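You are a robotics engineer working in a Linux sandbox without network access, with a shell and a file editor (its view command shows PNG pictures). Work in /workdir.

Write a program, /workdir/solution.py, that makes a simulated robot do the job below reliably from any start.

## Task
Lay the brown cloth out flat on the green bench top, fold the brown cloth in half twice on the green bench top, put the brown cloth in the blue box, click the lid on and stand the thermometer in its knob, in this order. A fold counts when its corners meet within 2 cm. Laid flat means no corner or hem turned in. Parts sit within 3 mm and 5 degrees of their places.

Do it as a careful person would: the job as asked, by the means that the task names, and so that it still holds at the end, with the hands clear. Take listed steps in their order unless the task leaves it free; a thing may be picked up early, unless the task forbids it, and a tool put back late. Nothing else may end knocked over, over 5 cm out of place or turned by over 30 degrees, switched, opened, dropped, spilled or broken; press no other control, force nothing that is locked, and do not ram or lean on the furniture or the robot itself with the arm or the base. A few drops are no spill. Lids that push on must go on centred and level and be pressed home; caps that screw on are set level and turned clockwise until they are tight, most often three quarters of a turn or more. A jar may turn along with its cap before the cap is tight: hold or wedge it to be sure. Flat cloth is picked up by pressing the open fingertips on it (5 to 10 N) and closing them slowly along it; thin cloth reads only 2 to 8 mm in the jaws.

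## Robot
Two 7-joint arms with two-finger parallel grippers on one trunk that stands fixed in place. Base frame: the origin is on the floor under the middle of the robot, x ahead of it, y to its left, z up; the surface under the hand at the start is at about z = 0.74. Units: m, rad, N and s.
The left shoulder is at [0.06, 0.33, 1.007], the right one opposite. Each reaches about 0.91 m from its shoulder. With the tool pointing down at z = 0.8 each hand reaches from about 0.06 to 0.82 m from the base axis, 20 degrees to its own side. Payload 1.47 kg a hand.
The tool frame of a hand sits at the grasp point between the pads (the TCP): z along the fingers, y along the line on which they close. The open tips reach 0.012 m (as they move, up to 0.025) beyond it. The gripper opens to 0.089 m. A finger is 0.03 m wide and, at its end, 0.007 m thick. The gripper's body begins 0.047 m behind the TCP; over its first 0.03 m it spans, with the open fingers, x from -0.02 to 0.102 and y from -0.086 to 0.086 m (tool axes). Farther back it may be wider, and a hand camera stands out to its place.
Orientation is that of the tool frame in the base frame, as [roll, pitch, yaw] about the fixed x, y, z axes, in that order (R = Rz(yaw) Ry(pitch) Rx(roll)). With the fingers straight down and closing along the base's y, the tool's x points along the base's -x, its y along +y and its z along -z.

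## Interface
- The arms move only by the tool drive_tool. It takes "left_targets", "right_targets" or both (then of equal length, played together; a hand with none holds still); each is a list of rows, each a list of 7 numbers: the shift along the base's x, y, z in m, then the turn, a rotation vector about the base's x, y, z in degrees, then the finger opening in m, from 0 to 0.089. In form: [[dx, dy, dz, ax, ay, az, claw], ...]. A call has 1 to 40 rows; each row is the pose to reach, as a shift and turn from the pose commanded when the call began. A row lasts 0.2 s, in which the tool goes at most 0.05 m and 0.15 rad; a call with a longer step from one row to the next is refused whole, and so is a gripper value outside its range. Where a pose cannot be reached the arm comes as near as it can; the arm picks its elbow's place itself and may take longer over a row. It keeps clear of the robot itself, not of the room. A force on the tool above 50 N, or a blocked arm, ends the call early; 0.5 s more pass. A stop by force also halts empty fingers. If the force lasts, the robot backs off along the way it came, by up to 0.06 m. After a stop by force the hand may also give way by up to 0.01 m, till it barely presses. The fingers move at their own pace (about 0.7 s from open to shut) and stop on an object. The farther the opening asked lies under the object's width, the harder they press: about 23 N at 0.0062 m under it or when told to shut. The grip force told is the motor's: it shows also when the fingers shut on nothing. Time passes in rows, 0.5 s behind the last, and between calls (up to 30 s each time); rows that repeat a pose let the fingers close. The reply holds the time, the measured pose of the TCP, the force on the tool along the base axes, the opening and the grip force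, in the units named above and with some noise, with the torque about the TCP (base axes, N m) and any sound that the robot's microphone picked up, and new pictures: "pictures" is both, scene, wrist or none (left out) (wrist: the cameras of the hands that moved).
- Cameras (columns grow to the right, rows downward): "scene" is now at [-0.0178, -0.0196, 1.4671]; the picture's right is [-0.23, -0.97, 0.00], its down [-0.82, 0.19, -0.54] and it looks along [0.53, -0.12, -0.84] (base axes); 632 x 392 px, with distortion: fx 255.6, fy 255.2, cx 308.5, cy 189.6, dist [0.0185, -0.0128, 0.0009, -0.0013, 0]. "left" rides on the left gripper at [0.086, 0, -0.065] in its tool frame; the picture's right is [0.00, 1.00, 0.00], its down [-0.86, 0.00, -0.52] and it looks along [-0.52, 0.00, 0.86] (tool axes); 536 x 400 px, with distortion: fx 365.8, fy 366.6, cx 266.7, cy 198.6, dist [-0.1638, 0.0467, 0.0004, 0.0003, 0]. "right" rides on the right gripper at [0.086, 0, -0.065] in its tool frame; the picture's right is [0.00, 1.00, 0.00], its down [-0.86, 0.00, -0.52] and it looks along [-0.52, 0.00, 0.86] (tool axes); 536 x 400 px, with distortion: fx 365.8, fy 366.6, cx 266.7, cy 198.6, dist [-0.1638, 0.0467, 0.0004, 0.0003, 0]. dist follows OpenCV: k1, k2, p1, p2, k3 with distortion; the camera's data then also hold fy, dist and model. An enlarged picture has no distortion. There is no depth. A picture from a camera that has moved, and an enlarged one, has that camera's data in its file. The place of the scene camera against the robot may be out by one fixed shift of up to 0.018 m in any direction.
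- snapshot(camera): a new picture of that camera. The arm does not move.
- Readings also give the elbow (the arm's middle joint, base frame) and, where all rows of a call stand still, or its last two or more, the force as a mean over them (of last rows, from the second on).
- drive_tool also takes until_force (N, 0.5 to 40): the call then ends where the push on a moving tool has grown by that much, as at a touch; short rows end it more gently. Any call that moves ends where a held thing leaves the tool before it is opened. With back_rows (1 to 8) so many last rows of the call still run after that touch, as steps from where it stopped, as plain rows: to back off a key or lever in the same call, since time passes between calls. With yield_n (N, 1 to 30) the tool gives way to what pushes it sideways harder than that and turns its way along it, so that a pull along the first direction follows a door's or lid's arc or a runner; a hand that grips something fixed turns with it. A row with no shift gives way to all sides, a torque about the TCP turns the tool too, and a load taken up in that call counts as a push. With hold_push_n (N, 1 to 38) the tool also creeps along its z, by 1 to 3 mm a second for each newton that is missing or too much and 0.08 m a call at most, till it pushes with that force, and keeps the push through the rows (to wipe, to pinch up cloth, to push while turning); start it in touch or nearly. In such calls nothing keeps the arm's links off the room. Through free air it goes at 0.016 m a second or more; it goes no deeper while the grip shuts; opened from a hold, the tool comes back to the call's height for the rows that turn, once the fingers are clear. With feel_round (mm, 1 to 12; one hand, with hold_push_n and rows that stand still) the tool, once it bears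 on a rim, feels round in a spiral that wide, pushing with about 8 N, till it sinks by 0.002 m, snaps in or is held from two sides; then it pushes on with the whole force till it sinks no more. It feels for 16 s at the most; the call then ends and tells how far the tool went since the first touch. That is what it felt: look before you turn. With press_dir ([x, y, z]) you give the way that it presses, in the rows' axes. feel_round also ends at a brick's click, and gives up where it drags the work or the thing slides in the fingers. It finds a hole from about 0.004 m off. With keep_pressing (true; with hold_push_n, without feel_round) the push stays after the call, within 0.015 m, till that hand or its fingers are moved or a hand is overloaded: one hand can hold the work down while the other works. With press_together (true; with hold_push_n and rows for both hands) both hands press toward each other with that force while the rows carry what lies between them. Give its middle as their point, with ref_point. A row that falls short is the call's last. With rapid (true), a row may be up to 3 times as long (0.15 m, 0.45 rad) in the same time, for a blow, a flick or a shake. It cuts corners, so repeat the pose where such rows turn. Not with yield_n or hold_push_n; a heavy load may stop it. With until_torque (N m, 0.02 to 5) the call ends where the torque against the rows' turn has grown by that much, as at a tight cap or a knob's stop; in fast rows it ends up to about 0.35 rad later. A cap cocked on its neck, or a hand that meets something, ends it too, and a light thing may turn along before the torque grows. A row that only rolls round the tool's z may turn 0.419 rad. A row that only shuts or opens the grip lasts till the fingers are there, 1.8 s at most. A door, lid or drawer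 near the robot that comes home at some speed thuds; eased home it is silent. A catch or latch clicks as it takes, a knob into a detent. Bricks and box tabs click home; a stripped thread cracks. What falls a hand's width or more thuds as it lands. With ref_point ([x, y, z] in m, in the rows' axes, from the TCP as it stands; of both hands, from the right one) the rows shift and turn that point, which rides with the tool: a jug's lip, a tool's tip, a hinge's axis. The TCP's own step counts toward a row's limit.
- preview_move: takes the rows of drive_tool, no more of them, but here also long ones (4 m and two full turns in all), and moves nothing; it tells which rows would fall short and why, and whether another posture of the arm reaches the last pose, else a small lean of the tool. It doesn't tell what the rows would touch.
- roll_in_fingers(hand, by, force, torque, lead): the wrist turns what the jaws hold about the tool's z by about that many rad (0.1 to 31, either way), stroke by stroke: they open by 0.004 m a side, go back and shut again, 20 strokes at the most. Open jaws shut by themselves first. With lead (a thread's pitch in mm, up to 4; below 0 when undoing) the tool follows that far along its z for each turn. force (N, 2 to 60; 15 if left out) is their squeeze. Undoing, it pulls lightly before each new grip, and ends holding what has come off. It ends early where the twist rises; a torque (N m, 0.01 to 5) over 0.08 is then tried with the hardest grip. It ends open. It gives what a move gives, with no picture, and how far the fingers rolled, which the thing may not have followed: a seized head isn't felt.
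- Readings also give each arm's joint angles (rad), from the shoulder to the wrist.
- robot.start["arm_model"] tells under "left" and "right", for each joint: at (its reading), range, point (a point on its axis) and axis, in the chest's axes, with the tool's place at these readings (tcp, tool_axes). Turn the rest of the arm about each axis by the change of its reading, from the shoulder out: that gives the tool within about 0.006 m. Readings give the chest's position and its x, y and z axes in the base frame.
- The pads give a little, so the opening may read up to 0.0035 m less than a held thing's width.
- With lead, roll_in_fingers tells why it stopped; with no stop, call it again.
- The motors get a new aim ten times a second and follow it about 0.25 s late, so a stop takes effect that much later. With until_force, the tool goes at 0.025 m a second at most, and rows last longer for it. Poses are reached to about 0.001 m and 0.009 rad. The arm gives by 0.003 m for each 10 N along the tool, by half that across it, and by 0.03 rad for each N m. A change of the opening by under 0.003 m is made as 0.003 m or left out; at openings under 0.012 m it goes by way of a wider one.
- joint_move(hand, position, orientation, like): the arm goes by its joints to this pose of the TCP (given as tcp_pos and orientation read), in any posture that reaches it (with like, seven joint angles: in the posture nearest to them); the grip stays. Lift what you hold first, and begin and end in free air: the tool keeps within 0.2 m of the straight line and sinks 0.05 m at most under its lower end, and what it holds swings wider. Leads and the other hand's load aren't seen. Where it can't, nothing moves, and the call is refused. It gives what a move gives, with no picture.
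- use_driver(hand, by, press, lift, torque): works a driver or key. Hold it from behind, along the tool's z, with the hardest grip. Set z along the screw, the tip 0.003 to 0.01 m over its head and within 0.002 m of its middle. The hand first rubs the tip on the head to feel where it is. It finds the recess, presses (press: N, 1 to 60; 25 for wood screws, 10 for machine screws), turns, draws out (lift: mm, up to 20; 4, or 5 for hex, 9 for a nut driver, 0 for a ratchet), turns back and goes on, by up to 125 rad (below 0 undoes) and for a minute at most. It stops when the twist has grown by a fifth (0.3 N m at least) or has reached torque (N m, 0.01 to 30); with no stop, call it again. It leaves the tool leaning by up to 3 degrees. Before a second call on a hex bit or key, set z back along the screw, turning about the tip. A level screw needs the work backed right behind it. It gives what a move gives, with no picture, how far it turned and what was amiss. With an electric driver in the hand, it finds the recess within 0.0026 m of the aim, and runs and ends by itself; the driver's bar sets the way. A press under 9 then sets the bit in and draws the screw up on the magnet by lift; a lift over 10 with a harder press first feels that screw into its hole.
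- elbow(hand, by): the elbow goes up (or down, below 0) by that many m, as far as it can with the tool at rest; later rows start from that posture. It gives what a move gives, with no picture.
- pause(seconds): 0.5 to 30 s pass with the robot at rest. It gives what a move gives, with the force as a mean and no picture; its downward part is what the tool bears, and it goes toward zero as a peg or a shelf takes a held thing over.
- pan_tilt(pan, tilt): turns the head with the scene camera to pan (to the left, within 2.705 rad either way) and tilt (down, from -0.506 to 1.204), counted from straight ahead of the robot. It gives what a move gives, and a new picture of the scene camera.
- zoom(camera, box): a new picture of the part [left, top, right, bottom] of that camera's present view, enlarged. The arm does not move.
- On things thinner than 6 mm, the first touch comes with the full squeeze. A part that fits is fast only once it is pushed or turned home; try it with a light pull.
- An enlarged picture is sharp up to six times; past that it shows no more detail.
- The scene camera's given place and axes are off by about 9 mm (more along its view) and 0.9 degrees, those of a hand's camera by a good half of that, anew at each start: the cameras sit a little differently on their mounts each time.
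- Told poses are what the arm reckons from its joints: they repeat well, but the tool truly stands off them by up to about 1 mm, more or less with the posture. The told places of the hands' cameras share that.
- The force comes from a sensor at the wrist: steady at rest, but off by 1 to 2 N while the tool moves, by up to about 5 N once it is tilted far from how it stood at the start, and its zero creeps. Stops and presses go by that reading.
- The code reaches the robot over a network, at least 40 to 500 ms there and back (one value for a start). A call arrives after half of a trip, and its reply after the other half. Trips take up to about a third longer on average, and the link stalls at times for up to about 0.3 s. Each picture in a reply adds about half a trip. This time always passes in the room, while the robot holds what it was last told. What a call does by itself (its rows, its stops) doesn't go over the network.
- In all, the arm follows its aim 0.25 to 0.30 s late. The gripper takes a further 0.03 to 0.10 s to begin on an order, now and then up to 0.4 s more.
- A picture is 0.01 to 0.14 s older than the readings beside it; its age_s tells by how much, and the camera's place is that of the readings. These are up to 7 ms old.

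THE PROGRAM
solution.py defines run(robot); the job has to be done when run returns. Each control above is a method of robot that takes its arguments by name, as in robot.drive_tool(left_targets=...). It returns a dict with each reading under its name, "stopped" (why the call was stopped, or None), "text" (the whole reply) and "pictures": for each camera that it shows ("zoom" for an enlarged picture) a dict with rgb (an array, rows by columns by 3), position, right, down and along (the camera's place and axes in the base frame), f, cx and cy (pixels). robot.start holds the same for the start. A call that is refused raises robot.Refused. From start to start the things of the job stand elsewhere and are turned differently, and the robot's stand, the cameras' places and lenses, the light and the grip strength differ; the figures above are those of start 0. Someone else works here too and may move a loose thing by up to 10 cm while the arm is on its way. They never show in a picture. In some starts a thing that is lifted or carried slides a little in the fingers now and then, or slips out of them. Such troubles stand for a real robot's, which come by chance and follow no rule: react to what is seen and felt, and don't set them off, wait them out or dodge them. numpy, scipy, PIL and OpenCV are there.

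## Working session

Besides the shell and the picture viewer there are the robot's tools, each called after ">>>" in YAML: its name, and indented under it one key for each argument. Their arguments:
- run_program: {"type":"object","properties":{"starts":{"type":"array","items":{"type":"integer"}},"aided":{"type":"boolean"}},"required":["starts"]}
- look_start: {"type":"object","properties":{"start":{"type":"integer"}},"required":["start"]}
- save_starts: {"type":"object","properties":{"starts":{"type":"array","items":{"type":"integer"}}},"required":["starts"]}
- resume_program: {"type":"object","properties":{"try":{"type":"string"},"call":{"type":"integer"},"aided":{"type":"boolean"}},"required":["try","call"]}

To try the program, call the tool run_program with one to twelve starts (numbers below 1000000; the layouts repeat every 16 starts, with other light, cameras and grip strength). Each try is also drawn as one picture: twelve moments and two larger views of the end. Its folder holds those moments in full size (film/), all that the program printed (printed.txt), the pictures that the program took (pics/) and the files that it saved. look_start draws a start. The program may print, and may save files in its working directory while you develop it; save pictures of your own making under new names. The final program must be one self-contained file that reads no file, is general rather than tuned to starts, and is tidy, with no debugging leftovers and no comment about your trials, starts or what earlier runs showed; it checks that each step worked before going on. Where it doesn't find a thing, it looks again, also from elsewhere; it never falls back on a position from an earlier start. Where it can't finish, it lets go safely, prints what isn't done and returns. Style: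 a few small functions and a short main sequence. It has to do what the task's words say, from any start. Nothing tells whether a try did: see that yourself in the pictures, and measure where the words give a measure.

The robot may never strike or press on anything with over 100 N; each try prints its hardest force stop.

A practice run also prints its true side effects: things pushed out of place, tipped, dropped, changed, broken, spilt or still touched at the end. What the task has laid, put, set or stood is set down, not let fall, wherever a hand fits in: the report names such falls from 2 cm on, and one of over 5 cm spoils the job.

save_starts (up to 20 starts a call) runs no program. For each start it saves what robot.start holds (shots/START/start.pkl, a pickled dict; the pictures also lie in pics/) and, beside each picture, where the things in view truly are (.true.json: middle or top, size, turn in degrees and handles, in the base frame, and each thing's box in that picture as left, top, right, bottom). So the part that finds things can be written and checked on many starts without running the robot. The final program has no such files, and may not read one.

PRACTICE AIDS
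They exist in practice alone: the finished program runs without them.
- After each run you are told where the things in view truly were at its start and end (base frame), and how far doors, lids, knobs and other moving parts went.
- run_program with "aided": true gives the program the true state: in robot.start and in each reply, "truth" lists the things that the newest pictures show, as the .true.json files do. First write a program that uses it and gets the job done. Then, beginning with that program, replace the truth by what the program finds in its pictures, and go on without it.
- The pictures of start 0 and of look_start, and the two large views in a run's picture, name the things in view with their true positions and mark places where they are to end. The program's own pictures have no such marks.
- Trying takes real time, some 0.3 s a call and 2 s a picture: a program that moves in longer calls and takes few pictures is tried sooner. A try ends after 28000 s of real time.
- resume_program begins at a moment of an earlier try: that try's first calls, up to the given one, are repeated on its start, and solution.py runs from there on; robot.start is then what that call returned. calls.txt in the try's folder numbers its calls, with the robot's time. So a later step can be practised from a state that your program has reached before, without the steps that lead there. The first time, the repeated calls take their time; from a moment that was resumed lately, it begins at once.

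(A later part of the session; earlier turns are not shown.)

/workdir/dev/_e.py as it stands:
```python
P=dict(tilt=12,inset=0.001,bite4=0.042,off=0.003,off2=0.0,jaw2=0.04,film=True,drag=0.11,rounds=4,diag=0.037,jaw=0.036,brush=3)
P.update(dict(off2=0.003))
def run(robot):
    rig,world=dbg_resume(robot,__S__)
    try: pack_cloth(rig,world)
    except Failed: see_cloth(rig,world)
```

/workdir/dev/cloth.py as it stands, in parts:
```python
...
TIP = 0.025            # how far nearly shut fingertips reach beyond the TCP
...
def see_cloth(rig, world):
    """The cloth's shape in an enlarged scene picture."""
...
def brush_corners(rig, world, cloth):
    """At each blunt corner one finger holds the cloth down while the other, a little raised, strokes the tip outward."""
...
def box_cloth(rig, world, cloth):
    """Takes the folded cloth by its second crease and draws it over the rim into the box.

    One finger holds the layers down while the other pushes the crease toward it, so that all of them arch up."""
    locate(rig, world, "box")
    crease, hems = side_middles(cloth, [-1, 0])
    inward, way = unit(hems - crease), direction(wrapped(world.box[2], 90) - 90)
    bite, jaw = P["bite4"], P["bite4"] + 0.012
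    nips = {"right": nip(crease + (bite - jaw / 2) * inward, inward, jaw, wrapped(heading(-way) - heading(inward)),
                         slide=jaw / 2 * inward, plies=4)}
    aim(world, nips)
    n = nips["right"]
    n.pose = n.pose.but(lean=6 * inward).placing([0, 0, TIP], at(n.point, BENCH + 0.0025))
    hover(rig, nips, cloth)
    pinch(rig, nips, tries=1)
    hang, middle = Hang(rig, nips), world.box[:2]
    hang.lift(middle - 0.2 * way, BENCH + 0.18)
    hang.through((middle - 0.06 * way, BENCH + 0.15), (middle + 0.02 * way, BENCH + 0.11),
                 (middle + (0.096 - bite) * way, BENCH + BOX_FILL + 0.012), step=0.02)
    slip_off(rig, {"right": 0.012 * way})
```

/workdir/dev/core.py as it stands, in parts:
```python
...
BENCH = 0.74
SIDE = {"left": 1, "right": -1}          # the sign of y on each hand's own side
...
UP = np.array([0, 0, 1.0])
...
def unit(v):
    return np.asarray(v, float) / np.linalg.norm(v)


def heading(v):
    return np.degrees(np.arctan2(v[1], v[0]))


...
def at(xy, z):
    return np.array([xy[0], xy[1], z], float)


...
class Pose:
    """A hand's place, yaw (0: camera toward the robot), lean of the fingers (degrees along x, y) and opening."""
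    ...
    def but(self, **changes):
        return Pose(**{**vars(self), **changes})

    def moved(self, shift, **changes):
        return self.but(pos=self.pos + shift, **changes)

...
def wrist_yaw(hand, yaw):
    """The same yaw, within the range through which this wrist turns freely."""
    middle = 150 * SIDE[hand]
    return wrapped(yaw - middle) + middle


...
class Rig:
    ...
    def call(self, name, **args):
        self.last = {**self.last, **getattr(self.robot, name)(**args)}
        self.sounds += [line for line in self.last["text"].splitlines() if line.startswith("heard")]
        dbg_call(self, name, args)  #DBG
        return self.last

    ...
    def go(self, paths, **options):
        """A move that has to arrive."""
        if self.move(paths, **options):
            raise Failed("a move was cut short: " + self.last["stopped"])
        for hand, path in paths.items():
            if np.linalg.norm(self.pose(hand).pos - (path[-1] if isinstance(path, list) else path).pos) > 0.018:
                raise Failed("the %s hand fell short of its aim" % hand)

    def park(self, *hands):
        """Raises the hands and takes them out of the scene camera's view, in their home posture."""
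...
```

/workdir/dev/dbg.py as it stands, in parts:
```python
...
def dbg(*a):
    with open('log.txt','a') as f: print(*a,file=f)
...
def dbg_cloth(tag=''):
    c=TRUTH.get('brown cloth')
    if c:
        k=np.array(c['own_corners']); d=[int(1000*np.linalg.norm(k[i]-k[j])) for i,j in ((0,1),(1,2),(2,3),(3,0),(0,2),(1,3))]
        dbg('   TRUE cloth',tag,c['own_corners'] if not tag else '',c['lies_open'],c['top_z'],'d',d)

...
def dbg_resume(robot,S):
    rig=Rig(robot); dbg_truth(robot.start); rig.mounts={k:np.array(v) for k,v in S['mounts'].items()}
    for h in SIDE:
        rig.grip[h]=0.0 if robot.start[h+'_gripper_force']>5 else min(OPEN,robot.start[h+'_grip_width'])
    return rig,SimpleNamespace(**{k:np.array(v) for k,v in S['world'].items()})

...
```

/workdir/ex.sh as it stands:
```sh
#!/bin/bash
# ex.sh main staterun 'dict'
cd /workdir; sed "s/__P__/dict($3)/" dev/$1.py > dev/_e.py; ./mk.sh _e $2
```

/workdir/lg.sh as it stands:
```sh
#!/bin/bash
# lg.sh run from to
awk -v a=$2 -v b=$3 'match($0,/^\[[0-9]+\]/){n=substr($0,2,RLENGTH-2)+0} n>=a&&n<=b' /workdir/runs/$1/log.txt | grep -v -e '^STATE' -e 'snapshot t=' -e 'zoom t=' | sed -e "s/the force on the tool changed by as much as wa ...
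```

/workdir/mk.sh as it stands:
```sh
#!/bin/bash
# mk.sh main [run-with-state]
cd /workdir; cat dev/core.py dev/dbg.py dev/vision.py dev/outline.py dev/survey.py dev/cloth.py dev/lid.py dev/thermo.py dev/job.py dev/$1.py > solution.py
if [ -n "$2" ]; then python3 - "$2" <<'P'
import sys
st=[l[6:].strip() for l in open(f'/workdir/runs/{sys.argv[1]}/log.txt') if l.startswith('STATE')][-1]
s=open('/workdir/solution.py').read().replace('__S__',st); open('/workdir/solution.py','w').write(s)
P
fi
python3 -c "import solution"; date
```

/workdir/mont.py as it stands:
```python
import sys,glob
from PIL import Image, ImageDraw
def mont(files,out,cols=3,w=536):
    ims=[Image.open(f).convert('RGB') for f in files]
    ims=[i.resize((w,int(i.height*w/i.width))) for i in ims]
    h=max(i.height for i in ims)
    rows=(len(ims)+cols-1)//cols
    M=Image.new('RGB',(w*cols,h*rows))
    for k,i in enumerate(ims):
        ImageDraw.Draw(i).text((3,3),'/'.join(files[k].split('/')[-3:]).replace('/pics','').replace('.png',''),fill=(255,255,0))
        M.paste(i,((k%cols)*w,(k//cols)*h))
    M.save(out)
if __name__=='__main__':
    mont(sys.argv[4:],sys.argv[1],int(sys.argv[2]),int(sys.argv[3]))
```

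```bash
cd /workdir; python3 folds.py 033; ./lg.sh 033_start6 0 100 200 | grep -v -e park ;  ls runs/033_start6/pics/*.png | xargs -n1 basename | tr '\n' ' '
```

```text
033_start6   fold1 2.6/2.6 shear   9  -1  top-bottom long (R,L):  -7  -3  sideways  11  -4  z top [23.  7.] bottom [3. 0.]  3D 24
033_start6   fold2 3.8/4.5  bottom..top x [-25.   8.  12.   6.] y [20. -5. -6. -8.] z [0. 0. 1. 9.]  3D 45 2D 45
033_start6   miss  3.2  bottom..top x [-24.  11.  12.   1.] y [ 12. -10.  -0.  -2.] z [ 0.  2.  6. 11.]  3D 42 2D 42
   TRUE cloth  [[0.353,-0.071,0.745],[0.344,0.252,0.742],[0.659,0.258,0.746],[0.651,-0.04,0.757]] 0.97 0.757 d [323,315,298,299,449,423]
   SEEN sides [0.3241 0.3204 0.3195 0.326 ] blunt 0.0178 dent 0.0125 bulge 0.0029 area 1.011
STAGE -2 real 4
[4] go<hover<brush_corners  t=197.5 | r [0.6348,-0.0196,0.8047] y-133 l[2,-2] F[-0.2,-0.1,0.4] w0.0125
[5] go<brush_corners<pack_cloth  t=198.7 | r [0.6346,-0.0192,0.7708] y-133 l[2,-2] F[0.0,-0.2,0.7] w0.0125
[6] press<brush_corners<pack_cloth  t=203.3 | r [0.6539,-0.0369,0.7626] y-133 l[2,-2] F[-0.3,0.4,3.3] w0.0656
   TRUE cloth  [[0.353,-0.071,0.745],[0.344,0.252,0.742],[0.659,0.258,0.746],[0.665,-0.055,0.758]] 0.97 0.758 d [323,315,313,312,449,444]
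   SEEN sides [0.3238 0.3208 0.3194 0.3258] blunt 0.0054 dent 0.0041 bulge 0.0032 area 1.014
STAGE 0 real 27
[11] go<hover<first_fold  t=212.3 | l [0.5097,0.2414,0.8052] y91 l[0,0] F[-0.1,-0.3,-0.3] w0.0355 | r [0.5182,-0.0498,0.805] y-89 l[0,0] F[0.1,0.1,0.0] w0.0355
   stray 0
   TRUE cloth hover  0.97 0.758 d [323,315,313,312,449,444]
[13] go<pinch<first_fold  t=213.8 | l [0.511,0.2416,0.7704] y92 l[0,0] F[0.0,0.1,0.1] w0.0355 | r [0.5183,-0.0503,0.7701] y-88 l[0,0] F[0.2,0.3,0.5] w0.0355
[14] press<pinch<first_fold  t=215.8 | l [0.5126,0.2414,0.7663] y92 l[0,0] F[-1.7,0.3,8.4] w0.0358 | r [0.5189,-0.0498,0.766] y-88 l[0,0] F[-0.9,-1.7,7.7] w0.0355
[15] press<pinch<first_fold  t=219.5 | l [0.5129,0.2415,0.7665] y92 l[0,0] F[-0.4,-0.4,7.5] w0.0026 | r [0.5188,-0.0488,0.7659] y-88 l[0,0] F[-1.4,-0.7,8.8] w0.0026
[16] pinch<first_fold<pack_cloth  t=220.7 | l [0.5113,0.2424,0.7821] y92 l[0,0] F[0.1,0.1,-0.2] w0.0026 | r [0.5177,-0.0506,0.7819] y-88 l[0,0] F[0.1,0.0,0.1] w0.0026
[17] go<through<lift  t=225.2 | l [0.7005,0.0405,0.9397] y30 l[5,-2] F[-0.6,0.3,-0.3] w0.0026 | r [0.4521,-0.1029,0.9392] y-150 l[0,0] F[0.3,0.0,0.2] w0.0026
[18] tauten<hang_and_lay<first_fold  t=226.6 | l [0.7038,0.0435,0.9402] y30 l[5,-3] F[-1.6,-0.7,-0.2] w0.0026 | r [0.4483,-0.1046,0.9406] y-150 l[0,0] F[2.0,0.9,0.5] w0.0026 stopped in row 2 (right ha
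half 0.14636106933084472
[19] go<through<lay  t=230.6 | l [0.6043,0.2147,0.77] y30 l[12,-21] F[0.0,0.3,0.0] w0.0026 | r [0.3494,0.0686,0.7697] y-150 l[13,-22] F[0.0,0.1,0.3] w0.0026
[20] go<slip_off<first_fold  t=232.1 | l [0.6044,0.2143,0.7701] y30 l[12,-21] F[-0.1,0.2,0.1] w0.0182 | r [0.3495,0.0684,0.7698] y-150 l[13,-22] F[-0.1,0.1,0.3] w0.0182
[21] go<slip_off<first_fold  t=234.3 | l [0.5865,0.2452,0.8295] y30 l[12,-21] F[0.4,0.4,-0.3] w0.0182 | r [0.3322,0.0988,0.8291] y-150 l[13,-22] F[0.5,0.2,0.4] w0.0182
   TRUE cloth  [[0.416,-0.074,0.744],[0.698,0.087,0.741],[0.693,0.087,0.748],[0.422,-0.062,0.764]] 0.51 0.764 d [324,8,309,24,320,314]
   SEEN sides [0.1629 0.3271 0.1618 0.3283] blunt 0.0055 dent 0.0042 bulge 0.0027 area 0.517
STAGE 1 real 110
[26] go<hover<second_fold  t=248.8 | l [0.487,0.1347,0.8055] y300 l[0,0] F[0.0,0.2,-0.2] w0.0416 | r [0.5559,0.0146,0.8079] y-240 l[-6,10] F[0.1,-0.1,0.3] w0.04
   stray 0
   TRUE cloth hover  0.51 0.764 d [324,8,309,24,320,314]
[29] go<pinch<second_fold  t=250.9 | l [0.4874,0.1348,0.7697] y300 l[0,0] F[-0.1,-0.1,0.0] w0.0384 | r [0.5566,0.0134,0.7722] y-240 l[-6,10] F[0.1,0.0,0.4] w0.04
[30] press<pinch<second_fold  t=252.9 | l [0.4889,0.1341,0.7661] y300 l[0,0] F[-1.2,0.4,7.2] w0.0387 | r [0.5576,0.0142,0.7679] y-240 l[-6,10] F[-1.6,-0.7,7.7] w0.04
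[31] press<pinch<second_fold  t=261.2 | l [0.4892,0.1327,0.7668] y300 l[0,0] F[-2.0,-0.5,8.6] w0.0038 | r [0.5586,0.0143,0.7688] y-240 l[-6,11] F[-0.3,-0.4,7.0] w0.008
[32] pinch<second_fold<pack_cloth  t=262.4 | l [0.4874,0.1344,0.7821] y300 l[0,0] F[0.0,0.0,-0.2] w0.0038 | r [0.5563,0.0134,0.7837] y-240 l[-6,11] F[0.0,-0.1,0.4] w0.0045
[33] go<through<lift  t=266.1 | l [0.6503,0.1503,0.9399] y270 l[0,0] F[-0.2,-0.1,-0.1] w0.0038 | r [0.6501,0.0206,0.9399] y-270 l[0,0] F[0.3,-0.2,0.2] w0.0038
[34] tauten<hang_and_lay<second_fold  t=267.5 | l [0.6506,0.1535,0.9399] y270 l[0,0] F[-0.1,-1.3,-0.3] w0.0038 | r [0.6493,0.0175,0.9407] y-270 l[0,0] F[0.3,0.9,-0.1] w0.0038 stopped in row 2 (left ha
half 0.0659151843230724
[35] go<through<lay  t=271.3 | l [0.4501,0.1525,0.7697] y270 l[25,0] F[-0.2,0.5,0.1] w0.0038 | r [0.4502,0.0197,0.7717] y-270 l[25,0] F[0.8,-0.2,4.9] w0.0045
[36] go<slip_off<second_fold  t=273.6 | l [0.4501,0.1521,0.7698] y270 l[25,0] F[-0.3,-0.1,0.2] w0.0179 | r [0.4502,0.02,0.7728] y-270 l[25,0] F[-0.1,-0.1,0.5] w0.0182
[37] go<slip_off<second_fold  t=275.9 | l [0.4151,0.1526,0.8301] y270 l[25,0] F[-0.2,0.0,0.2] w0.0179 | r [0.4142,0.0188,0.828] y-270 l[24,-1] F[0.6,0.5,0.6] w0.0179
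   TRUE cloth  [[0.609,0.008,0.741],[0.613,0.007,0.742],[0.607,0.005,0.75],[0.576,0.033,0.741]] 0.26 0.759 d [4,10,42,41,9,45]
   SEEN sides [0.1638 0.165  0.1609 0.1629] blunt 0.0048 dent 0.0030 bulge 0.0111 area 0.261
STAGE 2 real 267
   FIT box [ 0.5201 -0.2746 -0.3931] 0.43 ([0.52,-0.275,0.791],-90.0,0)
[45] go<hover<box_cloth  t=295.0 | r [0.4661,0.0853,0.8067] y-90 l[6,0] F[0.2,-0.1,0.6] w0.0541
   stray 0
   TRUE cloth hover  0.26 0.759 d [4,10,42,41,9,45]
[47] go<pinch<box_cloth  t=296.5 | r [0.4674,0.0865,0.7725] y-90 l[6,0] F[0.1,0.3,0.5] w0.0541
[48] press<pinch<box_cloth  t=298.5 | r [0.4672,0.0871,0.7646] y-90 l[6,0] F[-1.5,-2.9,8.2] w0.0547
[49] press<pinch<box_cloth  t=301.7 | r [0.4942,0.0888,0.7677] y-90 l[6,0] F[-1.9,-0.1,8.9] w0.0083
[50] pinch<box_cloth<pack_cloth  t=303.4 | r [0.4936,0.0862,0.7825] y-90 l[6,0] F[0.4,0.0,0.3] w0.0032
FAILED the fingers do not catch the cloth
[51] let_go<put_cloth_down<pack_cloth  t=304.8 | r [0.4937,0.0868,0.776] y-90 l[6,0] F[0.2,0.0,1.2] w0.0032 stopped in row 2 (right hand): FORCE
[52] let_go<put_cloth_down<pack_cloth  t=306.3 | r [0.4936,0.0868,0.7759] y-90 l[6,0] F[0.1,-0.1,0.6] w0.0285
   TRUE cloth  [[0.635,0.016,0.743],[0.636,0.026,0.747],[0.625,0.025,0.752],[0.6,0.039,0.741]] 0.26 0.76 d [10,12,30,41,16,38]
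   TRUE cloth  [[0.635,0.016,0.743],[0.636,0.026,0.747],[0.625,0.025,0.752],[0.6,0.039,0.741]] 0.26 0.76 d [10,12,30,41,16,38]
   SEEN sides [0.172  0.1683 0.1578 0.1577] blunt 0.0051 dent 0.0059 bulge 0.0060 area 0.261
124_scene.png 125_zoom.png 132_scene.png 133_zoom.png 135_scene.png 137_left.png 137_right.png 138_left.png 138_right.png 139_left.png 139_right.png 140_left.png 140_right.png 140_scene.png 142_left.png 142_right.png 142_scene.png 143_left.png 143_right.png 147_scene.png 148_zoom.png 150_scene.png 151_right.png 153_left.png 153_right.png 154_left.png 154_right.png 155_left.png 155_right.png 157_left.png 157_right.png 157_scene.png 159_left.png 159_right.png 159_scene.png 160_left.png 160_right.png 166_scene.png 167_zoom.png 168_scene.png 169_zoom.png 171_scene.png 173_right.png 174_right.png 175_right.png 180_scene.png 181_zoom.png 182_scene.png 183_zoom.png 
```

```bash
cd /workdir/runs/033_start6/pics && python3 /workdir/mont.py /workdir/pics/a.png 4 430 148_zoom.png 151_right.png 153_right.png 154_right.png 155_right.png 157_right.png 159_right.png 160_right.png 154_left.png 155_left.png 157_left.png 159_left.png 167_zoom.png 173_right.png 174_right.png 175_right.png
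```

```text
(no output)
```

View /workdir/pics/a.png

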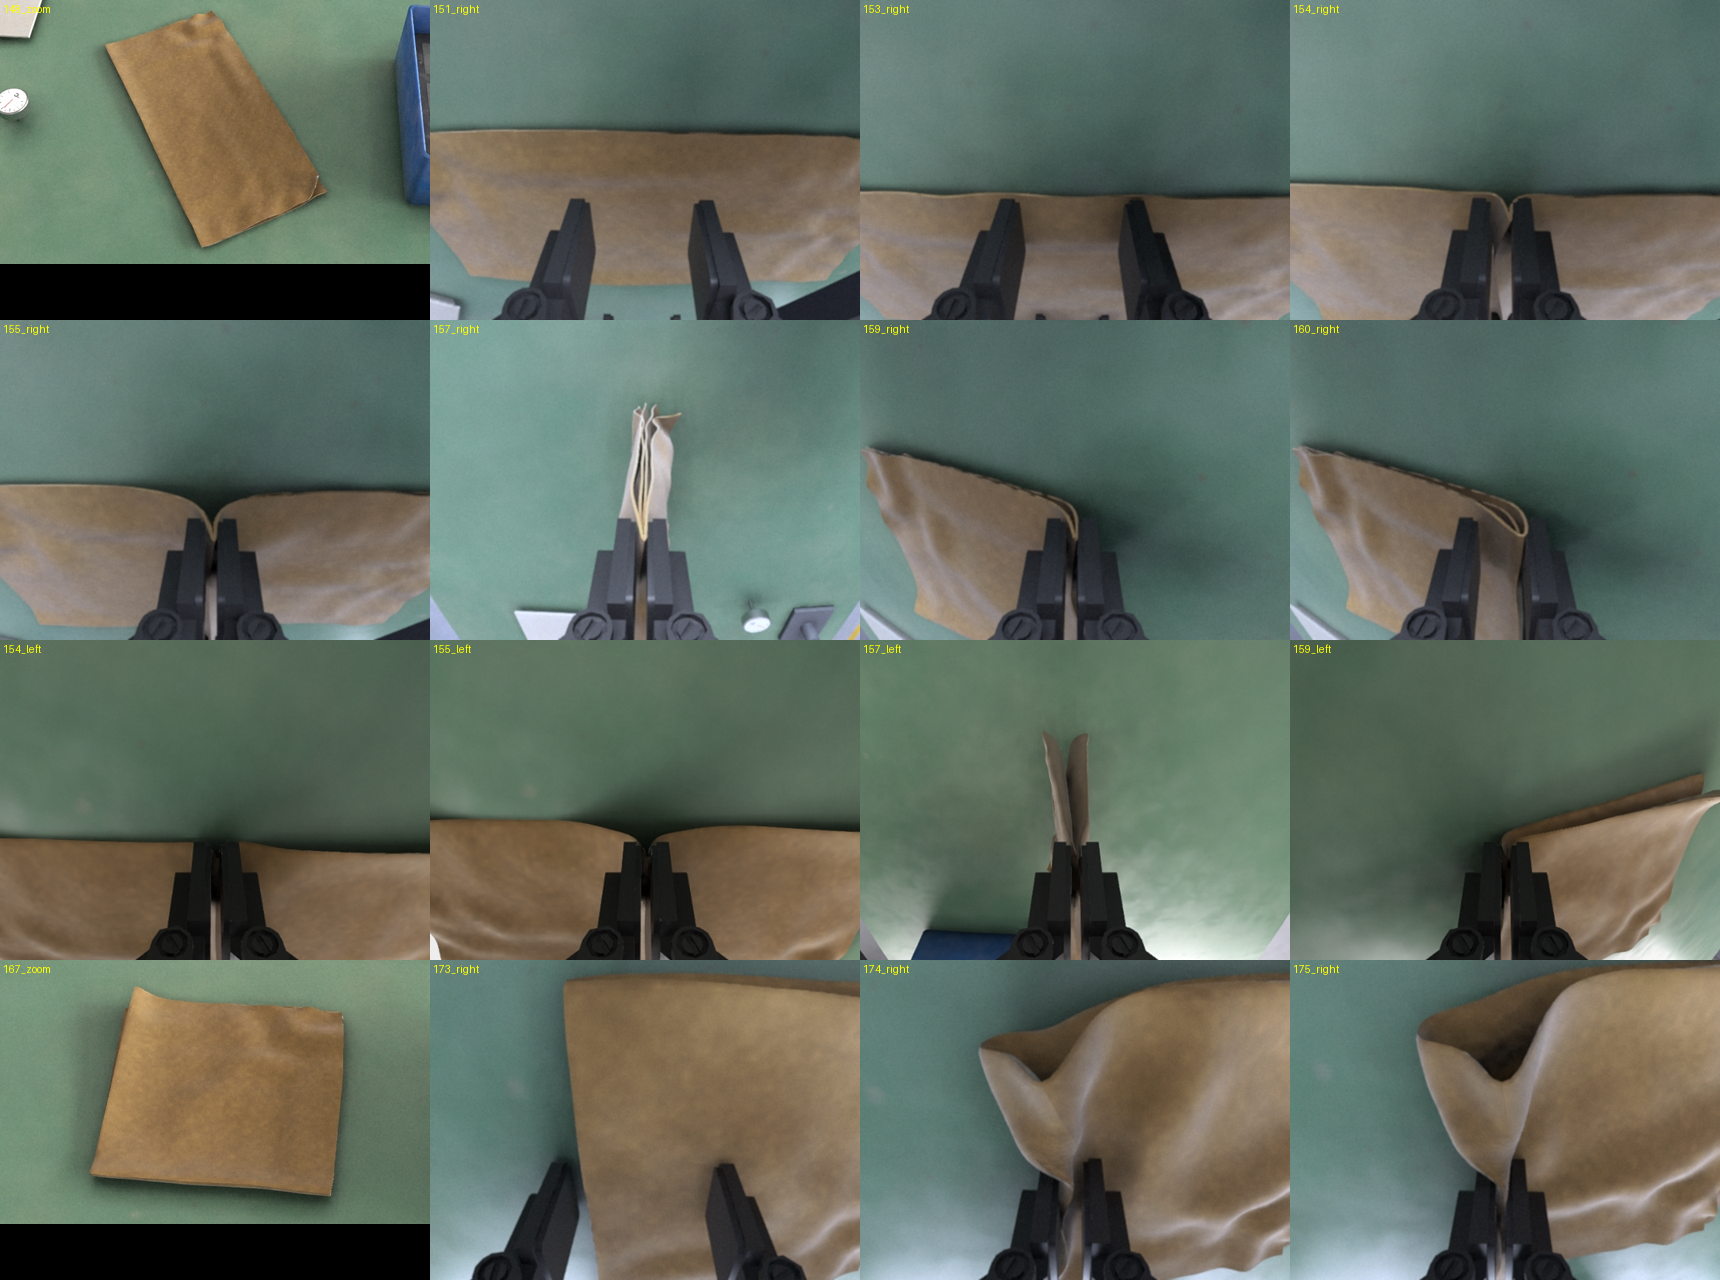

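```bash
cd /workdir && sed -i 's/n.pose.but(lean=6 \* inward)/n.pose.but(lean=P["lean4"] * inward)/' dev/cloth.py && cat > dev/e14.py <<'E'
P=dict(tilt=12,inset=0.001,bite4=0.042,off=0.003,off2=0.0,jaw2=0.04,pics=False,drag=0.11,rounds=4,diag=0.037,jaw=0.036,brush=3,lean4=3)
P.update(__P__)
def stroke(rig,hand,rows,force):
    rig.call('drive_tool',hold_push_n=force,press_dir=[0,0,-1],pictures='wrist',**{hand+'_targets':[[float(x),float(y),0,0,0,0,float(g)] for x,y,g in rows]}); rig.grip[hand]=rows[-1][2]
def up(rig,hand,tag):
    rig.go({hand:rig.pose(hand).moved(0.05*UP)},step=0.02,pictures='wrist'); dbg('RESULT',tag); dbg_cloth()
def arch(rig,hand,c,inward,inner,outer,least):
    w0,w1=0.012,inner-outer
    pose=Pose(at(c+(inner-w0/2)*inward,BENCH+TIP),wrist_yaw(hand,heading(inward)+90*SIDE[hand]),-1.0*inward,grip=w0)
    rig.go({hand:[pose.moved(0.04*UP),pose.moved(0.005*UP)]},step=0.02)
    stroke(rig,hand,[(*(-inward*(w-w0)/2),w) for w in [w0]*6+list(np.linspace(w0,w1,6))+[w1]*2],8)
    stroke(rig,hand,[(*(inward*(w1-w)/2),w) for w in list(np.linspace(w1,least,7))+[least]*3],9)
    stroke(rig,hand,[(*(-inward*(w-least)/2),w) for w in list(np.linspace(least,w1,7))+[w1]*2],9)
    up(rig,hand,('arch',inner,outer,least))
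def run(robot):
    rig,world=dbg_resume(robot,__S__)
    cloth=see_cloth(rig,world); c=cloth.corners[cloth.blunts.argmax()]; inward=unit(cloth.middle-c); hand='right'
    brush_corners(rig,world,cloth)
    rig.go({hand:Pose(at(c,0.9),wrist_yaw(hand,heading(inward)+90*SIDE[hand]))},pictures='wrist'); dbg_cloth()
    for v in P['todo']:
        if v[0]=='arch': arch(rig,hand,c,inward,*v[1:])
        if v[0]=='iron':
            pose=Pose(at(c+0.035*inward,BENCH+TIP),wrist_yaw(hand,heading(inward)+90*SIDE[hand]),grip=0.0)
            rig.go({hand:[pose.moved(0.04*UP),pose.moved(0.004*UP)]},step=0.02)
            rig.go({hand:pose.moved(at(-0.024*inward,0.003))},step=0.005)
            stroke(rig,hand,[(0,0,0)]*40,v[1]); up(rig,hand,v)
        if v[0]=='diag':
            pose=Pose(at(c+v[1]*inward,BENCH+TIP),wrist_yaw(hand,heading(inward)+180),grip=v[2])
            rig.go({hand:[pose.moved(0.06*UP),pose.moved(0.005*UP)]},step=0.03)
            stroke(rig,hand,[(0,0,v[2])]*7,8); stroke(rig,hand,[(0,0,v[2]*(1-k/7)) for k in range(1,8)]+[(0,0,0)],8)
            if len(v)>3:
                p=rig.pose(hand); rig.go({hand:[p.moved(0.002*UP,grip=0.013)]},rest=2)
                rig.go({hand:p.moved(at(-v[3]*inward,0.002),grip=0.013)},step=0.005,pictures='wrist')
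                rig.go({hand:rig.pose(hand).but(grip=0.0)},rest=3,pictures='wrist')
            stroke(rig,hand,[(0,0,v[2]*k/7) for k in range(2,8)]+[(0,0,v[2])],5); up(rig,hand,v)
    rig.park(hand); see_cloth(rig,world)
E
./ex.sh e14 029_start6 "todo=[('iron',30),('arch',0.036,0.008,0.013),('arch',0.032,0.005,0.0)]"
```

```text
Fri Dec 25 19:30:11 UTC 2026
```

>>> resume_program:
  try: "029_start6"
  call: 97
  aided: true

```text
start 6: the program crashed; ended at 229 s after 11 calls; force stops 0; side effects: none; picture: runs/034_start6/film.png
truly, at the start (base frame, m): brown cloth middle [0.515, 0.082, 0.756], its own corners [[0.569, 0.121, 0.741], [0.618, 0.088, 0.752], [0.45, -0.022, 0.741], [0.506, 0.191, 0.742]], 33% lying open; green bench top top [0.65, 0.05, 0.74], turned -90.0 degrees; blue box top [0.52, -0.275, 0.798], turned -90.0 degrees; thermometer middle [0.492, 0.308, 0.76], turned 58.0 degrees; white lid middle [0.773, 0.264, 0.76], turned -107.0 degrees; blue box middle [0.52, -0.275, 0.791], turned -90.0 degrees; thermometer stand middle [0.38, 0.375, 0.758], turned -90.0 degrees
truly, at the end (base frame, m): brown cloth middle [0.51, 0.094, 0.742], its own corners [[0.354, -0.07, 0.746], [0.344, 0.252, 0.742], [0.659, 0.258, 0.746], [0.671, -0.06, 0.754]], 97% lying open; green bench top top [0.65, 0.05, 0.74], turned -90.0 degrees; thermometer middle [0.492, 0.308, 0.76], turned 58.0 degrees; white lid middle [0.734, 0.443, 0.76], turned -89.0 degrees; blue box middle [0.52, -0.275, 0.791], turned -90.0 degrees; thermometer stand middle [0.38, 0.375, 0.758], turned -90.0 degrees
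Traceback (most recent call last):
  File "solution.py", line 1490, in run
    stroke(rig,hand,[(0,0,0)]*40,v[1]); up(rig,hand,v)
                                        ~~^^^^^^^^^^^^
  File "solution.py", line 1470, in up
    rig.go({hand:rig.pose(hand).moved(0.05*UP)},step=0.02,pictures='wrist'); dbg('RESULT',tag); dbg_cloth()
    ~~~~~~^^^^^^^^^^^^^^^^^^^^^^^^^^^^^^^^^^^^^^^^^^^^^^^^^^^^^^^^^^^^^^^^^
  File "solution.py", line 182, in go
    raise Failed("the %s hand fell short of its aim" % hand)
<run_path>.Failed: the right hand fell short of its aim
```

```bash
cd /workdir; ./lg.sh 034_start6 0 100 160 | grep -e RESULT -e TRUE -e stroke ;  python3 mont.py pics/a.png 4 400 runs/034_start6/pics/*right*.png; ./ex.sh e14 029_start6 "todo=[('diag',0.028,0.03),('diag',0.037,0.036,0.022)]"
```

```text
   TRUE cloth  [[0.353,-0.071,0.745],[0.344,0.252,0.742],[0.659,0.258,0.746],[0.651,-0.04,0.757]] 0.97 0.757 d [323,315,298,299,449,423]
   TRUE cloth  [[0.353,-0.071,0.745],[0.344,0.252,0.742],[0.659,0.258,0.746],[0.665,-0.055,0.758]] 0.97 0.758 d [323,315,313,312,449,444]
[11] stroke  t=227.1 | r [0.675,-0.0479,0.7654] y-313 l[1,0] F[-5.9,-2.8,29.8] w0.0
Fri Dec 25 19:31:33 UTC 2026
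```

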